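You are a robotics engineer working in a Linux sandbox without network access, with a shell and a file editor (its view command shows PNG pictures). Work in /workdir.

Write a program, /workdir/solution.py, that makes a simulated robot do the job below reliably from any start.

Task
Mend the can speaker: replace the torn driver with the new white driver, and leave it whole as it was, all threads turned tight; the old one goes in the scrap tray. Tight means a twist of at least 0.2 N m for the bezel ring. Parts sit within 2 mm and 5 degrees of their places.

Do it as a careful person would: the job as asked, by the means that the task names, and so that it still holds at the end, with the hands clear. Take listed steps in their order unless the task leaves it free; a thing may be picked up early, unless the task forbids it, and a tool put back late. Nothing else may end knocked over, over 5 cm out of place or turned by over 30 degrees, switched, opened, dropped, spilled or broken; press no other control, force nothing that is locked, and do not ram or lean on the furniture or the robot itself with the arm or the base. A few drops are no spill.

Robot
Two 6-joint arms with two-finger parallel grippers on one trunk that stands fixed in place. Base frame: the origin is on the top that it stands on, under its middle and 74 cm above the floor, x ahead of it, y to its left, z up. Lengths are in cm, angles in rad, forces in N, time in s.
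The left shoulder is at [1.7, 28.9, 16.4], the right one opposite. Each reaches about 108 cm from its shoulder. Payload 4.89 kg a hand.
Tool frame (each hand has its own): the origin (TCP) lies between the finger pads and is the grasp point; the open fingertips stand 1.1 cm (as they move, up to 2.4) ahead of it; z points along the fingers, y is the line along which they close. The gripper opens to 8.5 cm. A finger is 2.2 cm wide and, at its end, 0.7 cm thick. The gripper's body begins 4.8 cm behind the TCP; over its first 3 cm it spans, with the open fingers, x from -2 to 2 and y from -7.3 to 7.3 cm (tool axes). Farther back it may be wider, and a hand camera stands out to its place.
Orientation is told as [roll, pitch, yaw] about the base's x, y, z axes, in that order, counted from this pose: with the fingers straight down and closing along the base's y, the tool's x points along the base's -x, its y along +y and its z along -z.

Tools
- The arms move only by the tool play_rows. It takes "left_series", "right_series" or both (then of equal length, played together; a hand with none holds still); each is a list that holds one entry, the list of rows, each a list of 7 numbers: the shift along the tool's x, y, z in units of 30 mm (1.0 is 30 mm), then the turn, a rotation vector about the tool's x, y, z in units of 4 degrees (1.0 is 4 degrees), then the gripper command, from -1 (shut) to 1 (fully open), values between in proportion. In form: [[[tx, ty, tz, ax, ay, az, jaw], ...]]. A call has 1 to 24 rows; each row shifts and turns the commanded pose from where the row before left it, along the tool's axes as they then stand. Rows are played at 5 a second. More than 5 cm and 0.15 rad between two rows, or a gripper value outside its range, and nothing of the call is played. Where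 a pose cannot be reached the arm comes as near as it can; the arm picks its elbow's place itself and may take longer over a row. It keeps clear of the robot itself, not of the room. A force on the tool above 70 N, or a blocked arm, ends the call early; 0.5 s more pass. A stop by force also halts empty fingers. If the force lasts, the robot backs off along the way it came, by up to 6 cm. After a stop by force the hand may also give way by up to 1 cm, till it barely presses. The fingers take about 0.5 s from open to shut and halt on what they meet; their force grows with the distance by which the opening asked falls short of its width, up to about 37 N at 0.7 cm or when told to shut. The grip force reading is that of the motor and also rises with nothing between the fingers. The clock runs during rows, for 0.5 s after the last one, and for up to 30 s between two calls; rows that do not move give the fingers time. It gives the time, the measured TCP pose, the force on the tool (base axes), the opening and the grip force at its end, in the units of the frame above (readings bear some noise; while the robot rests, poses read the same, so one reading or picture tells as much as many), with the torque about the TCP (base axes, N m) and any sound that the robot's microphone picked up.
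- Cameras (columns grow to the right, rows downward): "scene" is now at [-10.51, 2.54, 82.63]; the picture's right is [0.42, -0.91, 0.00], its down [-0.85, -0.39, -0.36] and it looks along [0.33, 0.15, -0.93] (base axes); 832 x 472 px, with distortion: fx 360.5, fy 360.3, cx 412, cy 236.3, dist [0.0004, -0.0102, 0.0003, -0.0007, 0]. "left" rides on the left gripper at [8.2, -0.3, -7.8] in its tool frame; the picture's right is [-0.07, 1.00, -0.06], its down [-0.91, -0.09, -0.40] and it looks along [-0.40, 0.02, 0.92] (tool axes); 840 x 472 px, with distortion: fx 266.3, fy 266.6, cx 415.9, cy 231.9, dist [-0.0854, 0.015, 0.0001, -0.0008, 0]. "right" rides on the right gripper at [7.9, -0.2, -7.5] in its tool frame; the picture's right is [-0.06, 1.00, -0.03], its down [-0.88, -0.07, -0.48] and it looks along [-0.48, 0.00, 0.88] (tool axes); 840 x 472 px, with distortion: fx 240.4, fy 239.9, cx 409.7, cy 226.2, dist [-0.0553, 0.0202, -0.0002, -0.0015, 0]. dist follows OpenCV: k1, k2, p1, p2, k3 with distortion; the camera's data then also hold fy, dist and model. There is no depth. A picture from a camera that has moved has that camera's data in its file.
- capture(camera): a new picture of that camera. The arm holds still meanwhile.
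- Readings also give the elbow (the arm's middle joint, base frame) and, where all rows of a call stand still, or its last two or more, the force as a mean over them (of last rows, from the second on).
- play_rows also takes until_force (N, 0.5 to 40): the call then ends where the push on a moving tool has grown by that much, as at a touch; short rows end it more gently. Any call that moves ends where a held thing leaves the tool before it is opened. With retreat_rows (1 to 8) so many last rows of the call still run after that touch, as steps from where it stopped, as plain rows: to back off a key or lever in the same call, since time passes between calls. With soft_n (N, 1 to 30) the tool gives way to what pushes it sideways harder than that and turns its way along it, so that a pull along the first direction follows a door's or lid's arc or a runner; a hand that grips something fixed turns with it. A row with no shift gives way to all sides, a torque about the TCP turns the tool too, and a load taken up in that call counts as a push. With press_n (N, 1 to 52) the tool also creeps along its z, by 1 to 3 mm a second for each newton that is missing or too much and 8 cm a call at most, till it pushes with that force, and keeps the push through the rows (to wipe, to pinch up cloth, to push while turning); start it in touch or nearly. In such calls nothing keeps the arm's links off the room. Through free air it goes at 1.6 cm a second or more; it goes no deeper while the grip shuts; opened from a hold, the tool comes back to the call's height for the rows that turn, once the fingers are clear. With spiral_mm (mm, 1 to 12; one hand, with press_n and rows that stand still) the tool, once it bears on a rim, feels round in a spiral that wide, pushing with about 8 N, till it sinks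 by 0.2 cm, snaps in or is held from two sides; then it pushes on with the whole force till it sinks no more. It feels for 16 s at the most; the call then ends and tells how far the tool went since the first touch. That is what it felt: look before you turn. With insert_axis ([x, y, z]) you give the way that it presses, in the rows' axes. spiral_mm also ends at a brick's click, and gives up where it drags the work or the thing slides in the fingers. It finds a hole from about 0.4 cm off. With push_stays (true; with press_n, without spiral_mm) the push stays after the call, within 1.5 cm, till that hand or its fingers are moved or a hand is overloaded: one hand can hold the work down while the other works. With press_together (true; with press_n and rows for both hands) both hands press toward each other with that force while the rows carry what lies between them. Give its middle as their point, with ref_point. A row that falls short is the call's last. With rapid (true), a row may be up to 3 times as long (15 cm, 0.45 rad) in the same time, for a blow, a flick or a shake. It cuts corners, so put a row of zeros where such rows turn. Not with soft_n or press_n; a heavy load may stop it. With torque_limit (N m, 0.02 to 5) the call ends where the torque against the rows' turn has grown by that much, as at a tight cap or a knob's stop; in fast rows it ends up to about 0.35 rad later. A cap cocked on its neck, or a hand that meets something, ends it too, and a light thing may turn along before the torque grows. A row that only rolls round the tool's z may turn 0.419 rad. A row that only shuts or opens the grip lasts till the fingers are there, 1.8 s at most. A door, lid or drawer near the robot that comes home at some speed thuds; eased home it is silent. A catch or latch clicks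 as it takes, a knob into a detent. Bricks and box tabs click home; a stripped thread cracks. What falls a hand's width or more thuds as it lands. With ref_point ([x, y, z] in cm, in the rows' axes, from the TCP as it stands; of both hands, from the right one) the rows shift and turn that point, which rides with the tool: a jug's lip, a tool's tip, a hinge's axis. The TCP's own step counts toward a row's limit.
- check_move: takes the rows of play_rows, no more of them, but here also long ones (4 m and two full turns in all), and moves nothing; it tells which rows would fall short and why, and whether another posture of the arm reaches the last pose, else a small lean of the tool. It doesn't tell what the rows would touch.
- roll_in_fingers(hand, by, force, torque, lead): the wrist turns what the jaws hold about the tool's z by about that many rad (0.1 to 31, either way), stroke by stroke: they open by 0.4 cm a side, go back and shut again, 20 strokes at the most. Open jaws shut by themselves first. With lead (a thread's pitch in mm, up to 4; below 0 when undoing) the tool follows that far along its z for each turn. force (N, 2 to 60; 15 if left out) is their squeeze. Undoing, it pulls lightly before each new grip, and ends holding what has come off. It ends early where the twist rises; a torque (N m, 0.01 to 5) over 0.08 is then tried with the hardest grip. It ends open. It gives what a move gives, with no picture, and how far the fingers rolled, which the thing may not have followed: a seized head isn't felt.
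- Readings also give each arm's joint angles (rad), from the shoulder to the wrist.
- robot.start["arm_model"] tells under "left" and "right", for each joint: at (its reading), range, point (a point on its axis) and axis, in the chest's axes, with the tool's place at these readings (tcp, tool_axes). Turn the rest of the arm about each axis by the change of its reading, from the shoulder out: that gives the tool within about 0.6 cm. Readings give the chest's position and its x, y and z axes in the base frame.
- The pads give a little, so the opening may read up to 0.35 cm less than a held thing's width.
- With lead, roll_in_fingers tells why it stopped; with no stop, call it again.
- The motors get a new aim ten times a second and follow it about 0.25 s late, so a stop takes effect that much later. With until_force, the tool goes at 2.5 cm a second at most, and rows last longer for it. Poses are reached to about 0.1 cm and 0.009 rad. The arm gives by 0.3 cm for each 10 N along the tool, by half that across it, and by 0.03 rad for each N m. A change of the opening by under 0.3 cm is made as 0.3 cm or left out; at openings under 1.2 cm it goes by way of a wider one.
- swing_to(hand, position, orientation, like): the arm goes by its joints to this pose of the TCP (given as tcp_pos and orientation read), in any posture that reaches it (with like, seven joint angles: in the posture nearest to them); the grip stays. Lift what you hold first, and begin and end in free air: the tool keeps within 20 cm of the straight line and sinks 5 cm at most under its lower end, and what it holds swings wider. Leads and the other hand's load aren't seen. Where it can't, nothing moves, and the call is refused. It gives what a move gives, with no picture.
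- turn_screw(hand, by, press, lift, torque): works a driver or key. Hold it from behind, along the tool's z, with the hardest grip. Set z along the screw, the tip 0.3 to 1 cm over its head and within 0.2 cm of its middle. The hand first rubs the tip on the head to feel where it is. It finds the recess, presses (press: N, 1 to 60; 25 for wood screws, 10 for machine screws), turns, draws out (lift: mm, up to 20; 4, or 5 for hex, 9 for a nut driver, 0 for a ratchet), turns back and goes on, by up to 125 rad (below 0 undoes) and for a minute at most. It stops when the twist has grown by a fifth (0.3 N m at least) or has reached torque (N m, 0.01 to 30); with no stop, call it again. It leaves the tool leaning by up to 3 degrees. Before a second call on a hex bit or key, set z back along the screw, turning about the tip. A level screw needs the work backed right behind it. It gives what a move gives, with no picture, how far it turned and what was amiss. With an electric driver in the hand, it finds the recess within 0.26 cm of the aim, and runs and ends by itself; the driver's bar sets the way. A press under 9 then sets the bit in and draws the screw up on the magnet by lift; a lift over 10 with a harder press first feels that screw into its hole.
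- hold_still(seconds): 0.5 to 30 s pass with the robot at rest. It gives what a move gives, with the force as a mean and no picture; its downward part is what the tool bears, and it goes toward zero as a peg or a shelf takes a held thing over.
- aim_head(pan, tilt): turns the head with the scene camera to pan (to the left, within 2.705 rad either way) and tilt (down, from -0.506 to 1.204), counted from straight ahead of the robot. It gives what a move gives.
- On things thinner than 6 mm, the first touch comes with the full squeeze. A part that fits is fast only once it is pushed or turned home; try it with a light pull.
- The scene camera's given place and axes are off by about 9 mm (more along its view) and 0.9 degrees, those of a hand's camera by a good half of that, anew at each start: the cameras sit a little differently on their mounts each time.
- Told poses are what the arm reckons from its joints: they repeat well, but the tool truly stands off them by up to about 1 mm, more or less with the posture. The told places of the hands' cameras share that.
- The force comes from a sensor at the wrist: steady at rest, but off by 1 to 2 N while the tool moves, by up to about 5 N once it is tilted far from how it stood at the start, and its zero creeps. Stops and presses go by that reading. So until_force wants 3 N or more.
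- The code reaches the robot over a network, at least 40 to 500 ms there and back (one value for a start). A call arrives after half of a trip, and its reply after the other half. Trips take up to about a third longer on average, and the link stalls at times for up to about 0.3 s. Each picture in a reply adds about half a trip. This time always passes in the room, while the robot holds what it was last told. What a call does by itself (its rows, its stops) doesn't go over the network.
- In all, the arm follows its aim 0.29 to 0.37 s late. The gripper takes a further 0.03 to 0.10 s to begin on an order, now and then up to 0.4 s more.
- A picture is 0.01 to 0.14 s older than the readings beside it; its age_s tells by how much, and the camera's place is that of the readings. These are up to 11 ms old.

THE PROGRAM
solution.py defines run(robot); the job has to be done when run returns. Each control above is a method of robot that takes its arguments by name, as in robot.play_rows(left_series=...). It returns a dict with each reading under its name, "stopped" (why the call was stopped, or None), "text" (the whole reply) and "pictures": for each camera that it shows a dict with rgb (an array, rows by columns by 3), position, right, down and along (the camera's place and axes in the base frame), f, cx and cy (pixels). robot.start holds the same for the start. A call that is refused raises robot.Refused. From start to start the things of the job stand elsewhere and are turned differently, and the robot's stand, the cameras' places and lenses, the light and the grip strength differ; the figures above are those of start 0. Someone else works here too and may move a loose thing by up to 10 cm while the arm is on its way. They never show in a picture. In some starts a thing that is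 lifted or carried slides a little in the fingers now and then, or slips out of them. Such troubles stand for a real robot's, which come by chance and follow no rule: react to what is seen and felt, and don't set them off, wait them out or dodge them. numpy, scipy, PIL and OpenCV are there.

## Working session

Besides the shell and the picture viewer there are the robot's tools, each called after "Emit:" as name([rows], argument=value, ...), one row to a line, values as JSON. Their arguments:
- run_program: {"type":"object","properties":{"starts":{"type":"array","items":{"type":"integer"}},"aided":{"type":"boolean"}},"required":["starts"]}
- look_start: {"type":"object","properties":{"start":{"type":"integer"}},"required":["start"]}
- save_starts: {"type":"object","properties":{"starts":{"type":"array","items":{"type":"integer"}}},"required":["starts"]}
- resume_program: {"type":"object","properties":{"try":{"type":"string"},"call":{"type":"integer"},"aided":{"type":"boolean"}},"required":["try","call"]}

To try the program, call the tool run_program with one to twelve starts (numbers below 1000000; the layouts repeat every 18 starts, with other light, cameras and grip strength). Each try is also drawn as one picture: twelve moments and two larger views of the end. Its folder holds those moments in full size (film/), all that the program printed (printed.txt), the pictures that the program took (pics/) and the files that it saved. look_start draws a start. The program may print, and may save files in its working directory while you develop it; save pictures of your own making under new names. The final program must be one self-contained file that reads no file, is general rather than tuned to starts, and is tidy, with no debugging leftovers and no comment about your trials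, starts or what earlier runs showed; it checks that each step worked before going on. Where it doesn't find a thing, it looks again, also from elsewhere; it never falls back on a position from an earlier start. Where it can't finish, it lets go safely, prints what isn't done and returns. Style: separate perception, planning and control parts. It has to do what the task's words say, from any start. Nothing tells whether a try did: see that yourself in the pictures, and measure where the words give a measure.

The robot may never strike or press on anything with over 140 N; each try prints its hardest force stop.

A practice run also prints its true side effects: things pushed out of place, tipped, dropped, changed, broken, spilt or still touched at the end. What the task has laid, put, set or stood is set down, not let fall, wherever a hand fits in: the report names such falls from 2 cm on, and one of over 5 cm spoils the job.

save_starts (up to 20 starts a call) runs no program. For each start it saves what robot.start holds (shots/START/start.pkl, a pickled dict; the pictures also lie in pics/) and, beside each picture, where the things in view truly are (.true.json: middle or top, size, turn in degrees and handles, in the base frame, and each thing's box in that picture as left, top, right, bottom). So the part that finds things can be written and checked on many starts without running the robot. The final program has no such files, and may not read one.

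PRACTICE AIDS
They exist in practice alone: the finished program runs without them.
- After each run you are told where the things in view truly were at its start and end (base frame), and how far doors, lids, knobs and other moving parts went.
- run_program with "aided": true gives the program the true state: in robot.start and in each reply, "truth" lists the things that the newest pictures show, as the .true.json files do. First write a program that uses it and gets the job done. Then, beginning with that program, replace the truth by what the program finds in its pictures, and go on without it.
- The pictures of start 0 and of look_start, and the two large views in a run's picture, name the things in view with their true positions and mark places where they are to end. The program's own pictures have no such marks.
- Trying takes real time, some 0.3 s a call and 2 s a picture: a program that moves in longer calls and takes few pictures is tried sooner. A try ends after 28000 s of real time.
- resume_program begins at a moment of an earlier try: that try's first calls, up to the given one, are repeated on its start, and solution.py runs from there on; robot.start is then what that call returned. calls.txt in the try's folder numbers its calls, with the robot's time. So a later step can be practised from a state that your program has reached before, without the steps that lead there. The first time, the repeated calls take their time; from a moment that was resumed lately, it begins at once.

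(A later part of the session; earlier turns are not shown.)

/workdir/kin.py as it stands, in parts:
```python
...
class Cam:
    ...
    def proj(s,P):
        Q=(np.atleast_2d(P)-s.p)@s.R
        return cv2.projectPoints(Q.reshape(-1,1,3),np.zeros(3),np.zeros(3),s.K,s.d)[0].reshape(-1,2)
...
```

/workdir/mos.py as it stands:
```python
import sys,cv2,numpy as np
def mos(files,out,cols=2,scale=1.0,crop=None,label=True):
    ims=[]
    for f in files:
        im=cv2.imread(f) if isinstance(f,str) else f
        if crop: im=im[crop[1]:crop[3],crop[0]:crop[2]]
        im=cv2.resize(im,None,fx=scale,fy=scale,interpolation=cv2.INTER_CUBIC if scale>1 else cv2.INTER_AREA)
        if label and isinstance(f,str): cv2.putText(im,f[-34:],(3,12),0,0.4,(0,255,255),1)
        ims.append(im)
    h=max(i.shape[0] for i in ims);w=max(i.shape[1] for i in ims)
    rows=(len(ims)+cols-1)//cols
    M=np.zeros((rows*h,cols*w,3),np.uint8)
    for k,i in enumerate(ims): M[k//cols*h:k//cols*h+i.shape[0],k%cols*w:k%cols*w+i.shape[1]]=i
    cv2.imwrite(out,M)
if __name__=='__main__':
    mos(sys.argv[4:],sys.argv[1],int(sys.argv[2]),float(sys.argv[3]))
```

```bash
cd /workdir; python3 - <<'E'
from kin import *
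from mos import mos
ims=[]
def o(f,z):
    c=Cam(f)
    A,B=np.meshgrid(np.arange(100,-100,-.4),np.arange(140,-60,-.4))
    P=np.stack([B,A,0*A+z],-1).reshape(-1,3)
    uv=c.proj(P).reshape(*A.shape,2).astype(np.float32)
    im=cv2.remap(c.im,uv[...,0],uv[...,1],cv2.INTER_CUBIC); im=(255*(im/255.)**.7).astype(np.uint8)
    for y in (-80,-70,-60,-50,50,60,70,80): cv2.line(im,(int((100-y)/.4),0),(int((100-y)/.4),999),(0,200,0),1); cv2.putText(im,str(abs(y)),(int((100-y)/.4),12),0,.35,(0,255,255))
    cv2.putText(im,f[6:],(150,24),0,.4,(0,255,255)); return im
for i in (0,13,4,1,14,6): ims.append(o('shots/%d/pics/000_right.png'%i,-74))
for i in (7,12,8): ims.append(o('shots/%d/pics/000_scene.png'%i,-74))
mos(ims,'tmp/a.png',3)
E
```

```text
(no output)
```

View /workdir/tmp/a.png

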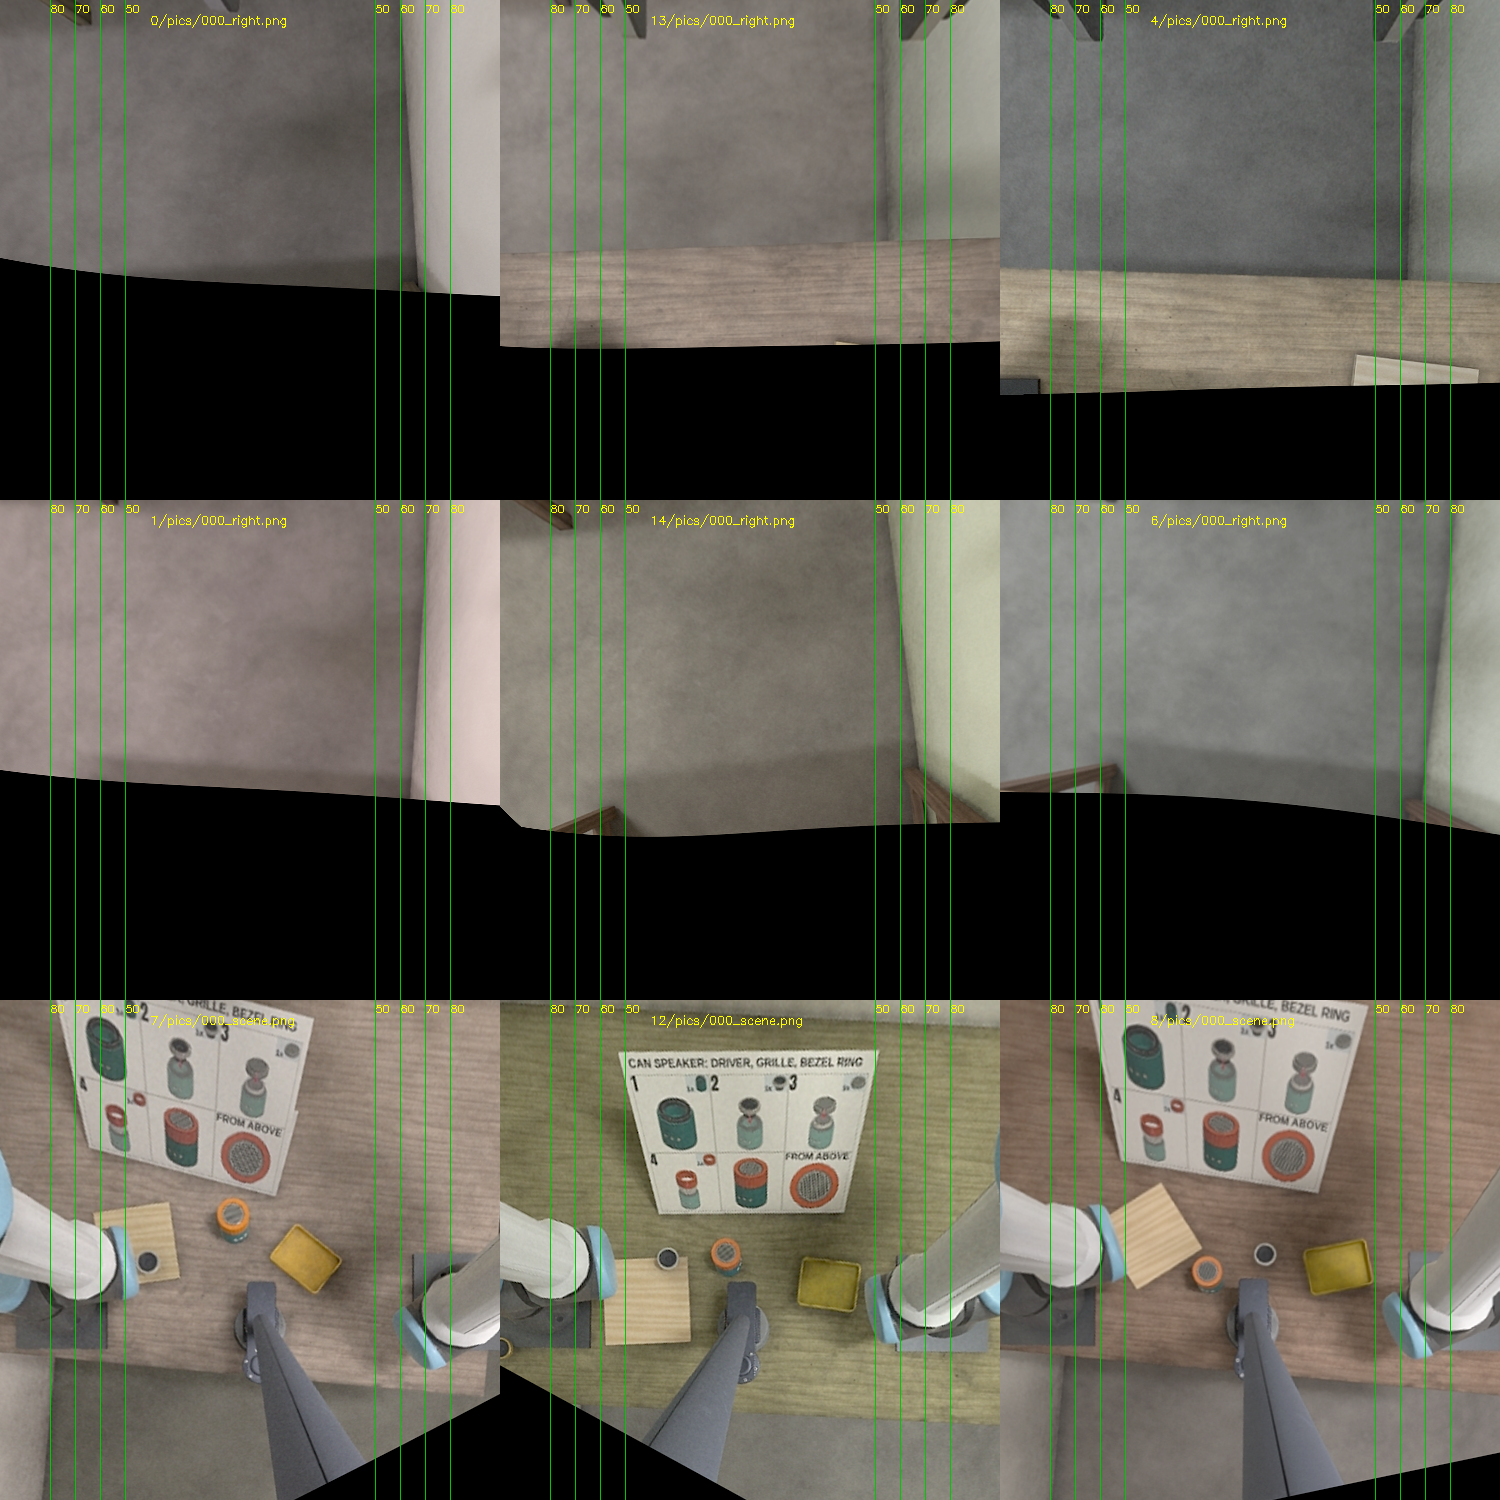

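```bash
cd /workdir; ls; ls runs; cat model0.py; cat kin.py; cat lib0.py; cat ex0.py; cat mos.py
```

```text
cal.py
cal2.py
ex0.py
kin.py
lib0.py
m0.py
model0.py
mos.py
pics
runs
shots
solution.py
start0
t1.py
tmp
002_start1
003_start0
004_start0
005_start10
006_start10
007_start10
008_start10
009_start10
010_start10
012_start10
013_start10
MIR=np.array([1.,-1.,1.]); BASE=np.array([6.,42.,16.4]); UP=np.array([0,0,1.])
LIM=np.array([[-2.96706, 2.96706], [-1.65806, 1.95477], [0.03491, 2.86234], [-1.15192, 4.76475], [0.15, 2.96706], [-3.05433, 3.05433]])
def dot(a,b): return np.sum(a*b,-1)
def ik(side,p,R):
    p=np.atleast_2d(p); R=np.broadcast_to(R,(len(p),3,3))
    if side=='right': p=p*MIR; R=R*MIR[:,None]*MIR[None,:]
    x,z=R[:,:,0],R[:,:,2]
    c=p-24.2*z-BASE; d=np.hypot(c[:,0],c[:,1])
    with np.errstate(invalid='ignore'):
        psi=np.arctan2(c[:,1],c[:,0])+np.arcsin(13.4/d)
        u=np.c_[np.cos(psi),np.sin(psi),0*psi]; n=np.cross(UP,u)
        q4=np.arccos(np.clip(-dot(z,n),-1,1)); b=np.arctan2(-dot(z,u),-z[:,2])
        e=np.cos(b)[:,None]*u-np.sin(b)[:,None]*UP
        w=c-10*e; r,h=dot(w,u),w[:,2]
        q2=np.arccos((r*r+h*h-42.5**2-39.2**2)/(2*42.5*39.2))
        q1=np.arctan2(r,h)-np.arctan2(39.2*np.sin(q2),42.5+39.2*np.cos(q2))
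        q5=np.arctan2(-dot(x,np.cross(z,-e)),-dot(x,e))
    return np.c_[-psi,q1,q2,q1+q2-b,q4,q5]
def tip(w):
    s=.6556-(8.5-w)/11.43
    return 1.1+5.45*(np.sqrt(1-s*s)-.755)
def hand_spheres(w):
    t=tip(w); S=[]
    for s in(-1,1):
        for z in(.6,1.6,2.6,3.6):
            for x in(-.45,.45): S.append([x,s*(w/2+.7),t-z,.7])
        S+=[[0,s*(w/2+.7),t-5,1.5],[0,s*(w/2+2.1),t-5.4,1.5],[0,s*(w/4+3.7),t/2-7,1.5],[0,s*(5+w/14),t-9.9,1.5],[0,s*(1.3+w/6),-6.4,2.1],[0,s*2.6,-8.8,2.3]]
        S+=[[-4.3,s*.8,-9,1.45],[-4.3,s*.8,-11,1.45]]
    S+=[[0,0,-6.6,2.1],[0,0,-10.6,3.8],[0,0,-13,3.9],[8.5,-.2,-9,1.9],[5.8,0,-10.3,1.2]]
    return np.array(S)
def spheres(side,q,w):
    q=np.atleast_2d(q)
    if q.shape[1]==7: q=q[:,[0,1,3,4,5,6]]
    c=lambda a:np.cos(a)[:,None]; s=lambda a:np.sin(a)[:,None]
    u=np.c_[np.cos(q[:,0]),-np.sin(q[:,0]),0*q[:,0]]; n=np.cross(UP,u)
    up=s(q[:,1])*u+c(q[:,1])*UP; a=q[:,1]+q[:,2]; fo=s(a)*u+c(a)*UP; b=a-q[:,3]
    e=c(b)*u-s(b)*UP; f=-c(b)*UP-s(b)*u
    el=BASE-.7*n+42.5*up; w1=el+39.2*fo; w2=w1-12.7*n; w3=w2+10*e
    z=f*s(q[:,4])-n*c(q[:,4]); y0=np.cross(z,-e); x=-e*c(q[:,5])-y0*s(q[:,5]); y=np.cross(z,x)
    p=w3+24.2*z; R=np.stack([x,y,z],-1)
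    caps=[('base',BASE-10*UP+0*n,BASE+2*UP+0*n,6,4),('shoulder',BASE-3.8*n,BASE-15.8*n,6,4),('upper',BASE-13.8*n+4*up,BASE-13.8*n+40*up,5,10),('elbow',el-2*n,el-14*n,5.5,4),('fore',el+fo,el+39*fo,3.8,12),('w1',w1+2*n,w1-12*n,4,5),('w2',w2-e,w2+11*e,4,5),('w3',w3-2*z,w3+8.5*z,4,5)]
    P=[];r=[];names=[]
    for nm,a,b,rad,k in caps:
        P.append(a[:,None]+np.linspace(0,1,k)[None,:,None]*(b-a)[:,None]); r+=[rad]*k; names+=[nm]*k
    H=hand_spheres(w); P.append(p[:,None]+np.einsum('nij,kj->nki',R,H[:,:3])); r+=list(H[:,3])
    names+=(['finger']*8+['link']*6+['box']*2)*2+['body']*3+['cam']*2
    P=np.concatenate(P,1)
    return (P*MIR if side=='right' else P),np.array(r),np.array(names)
def sd_box(P,c,h):
    d=np.abs(P-c)-h; return np.linalg.norm(np.maximum(d,0),axis=-1)+np.minimum(d.max(-1),0)
def sd_cyl(P,c,r,z0,z1):
    d=np.stack([np.hypot(P[...,0]-c[0],P[...,1]-c[1])-r,np.abs(P[...,2]-(z0+z1)/2)-(z1-z0)/2],-1); return np.linalg.norm(np.maximum(d,0),axis=-1)+np.minimum(d.max(-1),0)
def sd_cap(P,a,b,r):
    a=np.array(a,float);b=np.array(b,float);t=np.clip((P-a)@(b-a)/((b-a)@(b-a)),0,1); return np.linalg.norm(P-a-t[...,None]*(b-a),axis=-1)-r
def mast(P): return np.stack([sd_cyl(P,(0,0),5.5,0,8),sd_box(P,[-2,0,9.2],[10,2.6,1.3]),sd_cap(P,[0,0,10],[-14,0,75],1.8)],-1)
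def tool_R(az,tilt,flip=False):
    "az: side on which the hand leans; tilt from vertical; camera on the upper side unless flip"
    R=rz(az)@ry(tilt)@DOWN
    return R@rz(np.pi) if flip else R
import numpy as np, json, cv2
MIR=np.array([1.,-1.,1.])
BASE=np.array([6.,42.,16.4])
Z=np.array([0,0,1.])
def fk(side,q):
    q=np.atleast_2d(q); 
    if q.shape[1]==7: q=q[:,[0,1,3,4,5,6]]
    c=lambda a:np.cos(a)[:,None]; s=lambda a:np.sin(a)[:,None]
    u=np.c_[np.cos(q[:,0]),-np.sin(q[:,0]),0*q[:,0]]; n=np.cross(Z,u)
    up=s(q[:,1])*u+c(q[:,1])*Z; a=q[:,1]+q[:,2]; fo=s(a)*u+c(a)*Z; b=a-q[:,3]
    e=c(b)*u-s(b)*Z; f=-c(b)*Z-s(b)*u
    el=BASE-.7*n+42.5*up; w1=el+39.2*fo; w2=w1-12.7*n; w3=w2+10*e
    z=f*s(q[:,4])-n*c(q[:,4]); y0=np.cross(z,-e); x=-e*c(q[:,5])-y0*s(q[:,5]); y=np.cross(z,x)
    p=w3+24.2*z
    caps=[(BASE-10*Z+0*n,BASE+2*Z+0*n,6),(BASE-3.8*n,BASE-15.8*n,6),(BASE-13.8*n,BASE-13.8*n+40*up,5),(el-2*n,el-14*n,5.5),(el+fo,el+39*fo,3.8),(w1+2*n,w1-12*n,4),(w2-e,w2+11*e,4),(w3-2*z,w3+6*z,4),(w3+6*z,w3+13*z,4)]
    R=np.stack([x,y,z],-1)
    if side=='right':
        p=p*MIR; R=R*MIR[:,None]*MIR[None,:]; caps=[(a*MIR,b*MIR,r) for a,b,r in caps]
    return p,R,caps
class Cam:
    def __init__(s,f):
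        if isinstance(f,str):
            d=json.load(open(f.replace('.png','.json'))); s.im=cv2.imread(f)
        else: d=f; s.im=d['rgb'][...,::-1].copy()
        s.p=np.array(d['position']); s.R=np.array([d['right'],d['down'],d['along']]).T
        s.K=np.array([[d['f'],0,d['cx']],[0,d['fy'],d['cy']],[0,0,1]]); s.d=np.array(d['dist'],float)
    def proj(s,P):
        Q=(np.atleast_2d(P)-s.p)@s.R
        return cv2.projectPoints(Q.reshape(-1,1,3),np.zeros(3),np.zeros(3),s.K,s.d)[0].reshape(-1,2)
    def ray(s,uv):
        n=cv2.undistortPoints(np.array(uv,float).reshape(-1,1,2),s.K,s.d).reshape(-1,2)
        return np.c_[n,np.ones(len(n))]@s.R.T
    def ortho(s,o,a,b,ra,rb,res):
        A,Bv=np.meshgrid(np.arange(*ra,1/res),np.arange(*rb,1/res)[::-1])
        P=np.array(o)+A[...,None]*np.array(a)+Bv[...,None]*np.array(b)
        uv=s.proj(P.reshape(-1,3)).reshape(*A.shape,2).astype(np.float32)
        im=cv2.remap(s.im,uv[...,0],uv[...,1],cv2.INTER_CUBIC)
        st=1 if res>=25 else 5
        for x in range(int(ra[0]),int(ra[1]),1):
            if x%st==0: cv2.line(im,(int((x-ra[0])*res),0),(int((x-ra[0])*res),9999),(0,160,0) if x else (0,0,255),1); cv2.putText(im,str(x),(int((x-ra[0])*res),12),0,.35,(0,0,255))
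        for y in range(int(rb[0]),int(rb[1]),1):
            if y%st==0: cv2.line(im,(0,int((rb[1]-y)*res)),(9999,int((rb[1]-y)*res)),(0,160,0) if y else (0,0,255),1); cv2.putText(im,str(y),(0,int((rb[1]-y)*res)),0,.35,(0,0,255))
        return im
import numpy as np, cv2, pickle
from scipy.spatial.transform import Rotation as Rot
np.set_printoptions(precision=3,suppress=True,linewidth=160)
DOWN=np.diag([-1.,1.,-1.])
def rz(a): return Rot.from_rotvec([0,0,a]).as_matrix()
def ry(a): return Rot.from_rotvec([0,a,0]).as_matrix()
def rx(a): return Rot.from_rotvec([a,0,0]).as_matrix()
def R_of(o): return Rot.from_euler('xyz',o).as_matrix()@DOWN
class B:
    def __init__(s,robot):
        s.r=robot; s.last=robot.start; s.jaw={h:(1. if robot.start[h+'_gripper_width']>8 else -1.) for h in('left','right')}
    def pose(s,h): return np.array(s.last[h+'_tcp_pos']),R_of(s.last[h+'_orientation'])
    def upd(s,r):
        s.last={**s.last,**r}; return r
    def rows(s,h,p1,R1=None,step=4.,astep=.13,p0=None,R0=None):
        if p0 is None: p0,R0=s.pose(h)
        if R1 is None: R1=R0
        p1=np.array(p1,float)
        w=Rot.from_matrix(R0.T@R1).as_rotvec()
        n=int(max(1,np.ceil(np.linalg.norm(p1-p0)/step),np.ceil(np.linalg.norm(w)/astep)))
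        out=[]
        for i in range(n):
            R=R0@Rot.from_rotvec(w*i/n).as_matrix()
            out.append([*map(float,R.T@(p1-p0)/n/3),*map(float,np.degrees(w/n)/4),float(s.jaw[h])])
        return out
    def play(s,h,rows,**k):
        for i in range(0,len(rows),24):
            r=s.upd(s.r.play_rows(**{h+'_series':[rows[i:i+24]]},**k))
            if r['stopped']: print('STOP',h,r['stopped']); break
        return r
    def move(s,h,p,R=None,step=4.,astep=.13,**k):
        r=s.play(h,s.rows(h,p,R,step,astep),**k)
        s.show(h,'move %s'%np.array(p)); return r
    def show(s,h,t=''):
        L=s.last
        print(t,h,'t',L['t'],L[h+'_tcp_pos'],L[h+'_orientation'],'F',L[h+'_force'],'M',L[h+'_moment'],'w',L[h+'_gripper_width'],L[h+'_grip_force'],'q',L[h+'_joint angles'])
    def grip(s,h,w,n=1):
        s.jaw[h]=float(np.clip(w/8.5*2-1,-1,1)); r=s.play(h,[[0,0,0,0,0,0,s.jaw[h]]]*n); s.show(h,'grip %.2f'%w); return r
    def cap(s,c):
        r=s.r.capture(camera=c); s.upd(r); return r
    def truth(s,n):
        t=s.last['truth']
        t=t['things'] if isinstance(t,dict) else t
        for x in t:
            if x['name']==n: return x
def tr(b,c='right'):
    b.cap(c)
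    print('   ',[(x['name'][:8],x['centre'],x['yaw'],x['tilt']) for x in b.last['truth'] if x['name'] in('can speaker','bezel ring','domed grille','torn driver','white driver')])
def extra(r): print('    ',[l for l in r['text'].split('\n') if not l.startswith(('left_','right_','chest','head','t:','left joints','right joints'))])
def pose(c,az,tilt,flip,ahead):
    R=tool_R(np.radians(az),np.radians(tilt),flip); return np.array(c)-R[:,2]*ahead,R
def exact(b,h,p,R,step=2):
    b.play(h,b.rows(h,p,R,step))
    for i in range(3):
        p0,R0=b.pose(h); e=np.linalg.norm(p0-p); a=Rot.from_matrix(R0.T@R).magnitude()
        if e<.03 and a<.004: break
        b.play(h,b.rows(h,p,R))
    print('exact',h,i,np.array(p),b.pose(h)[0]-p,round(a,4),b.last[h+'_force'])
def turn(b,h,c,ang,n,dz=0,**k):
    p,R=b.pose(h); rows=[]; c=np.array(c)
    Q=rz(np.radians(ang)/n); d=Q@(p-c)+c-p+[0,0,dz/n]
    row=[*map(float,R.T@d/3),*map(float,R.T@[0,0,ang/n/4]),b.jaw[h]]
    r=b.play(h,[row]*n,**k); brief(b,h,'turn %d'%ang); return r
def brief(b,h,t):
    L=b.last; o='left' if h=='right' else 'right'
    print(t,L[h+'_tcp_pos'],'yaw %.1f'%np.degrees(L[h+'_orientation'][2]),'F',L[h+'_force'],'M',L[h+'_moment'],'w',L[h+'_gripper_width'],L[h+'_grip_force'],'| oF',L[o+'_force'],L[o+'_moment'][2])
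import sys,cv2,numpy as np
def mos(files,out,cols=2,scale=1.0,crop=None,label=True):
    ims=[]
    for f in files:
        im=cv2.imread(f) if isinstance(f,str) else f
        if crop: im=im[crop[1]:crop[3],crop[0]:crop[2]]
        im=cv2.resize(im,None,fx=scale,fy=scale,interpolation=cv2.INTER_CUBIC if scale>1 else cv2.INTER_AREA)
        if label and isinstance(f,str): cv2.putText(im,f[-34:],(3,12),0,0.4,(0,255,255),1)
        ims.append(im)
    h=max(i.shape[0] for i in ims);w=max(i.shape[1] for i in ims)
    rows=(len(ims)+cols-1)//cols
    M=np.zeros((rows*h,cols*w,3),np.uint8)
    for k,i in enumerate(ims): M[k//cols*h:k//cols*h+i.shape[0],k%cols*w:k%cols*w+i.shape[1]]=i
    cv2.imwrite(out,M)
if __name__=='__main__':
    mos(sys.argv[4:],sys.argv[1],int(sys.argv[2]),float(sys.argv[3]))
```

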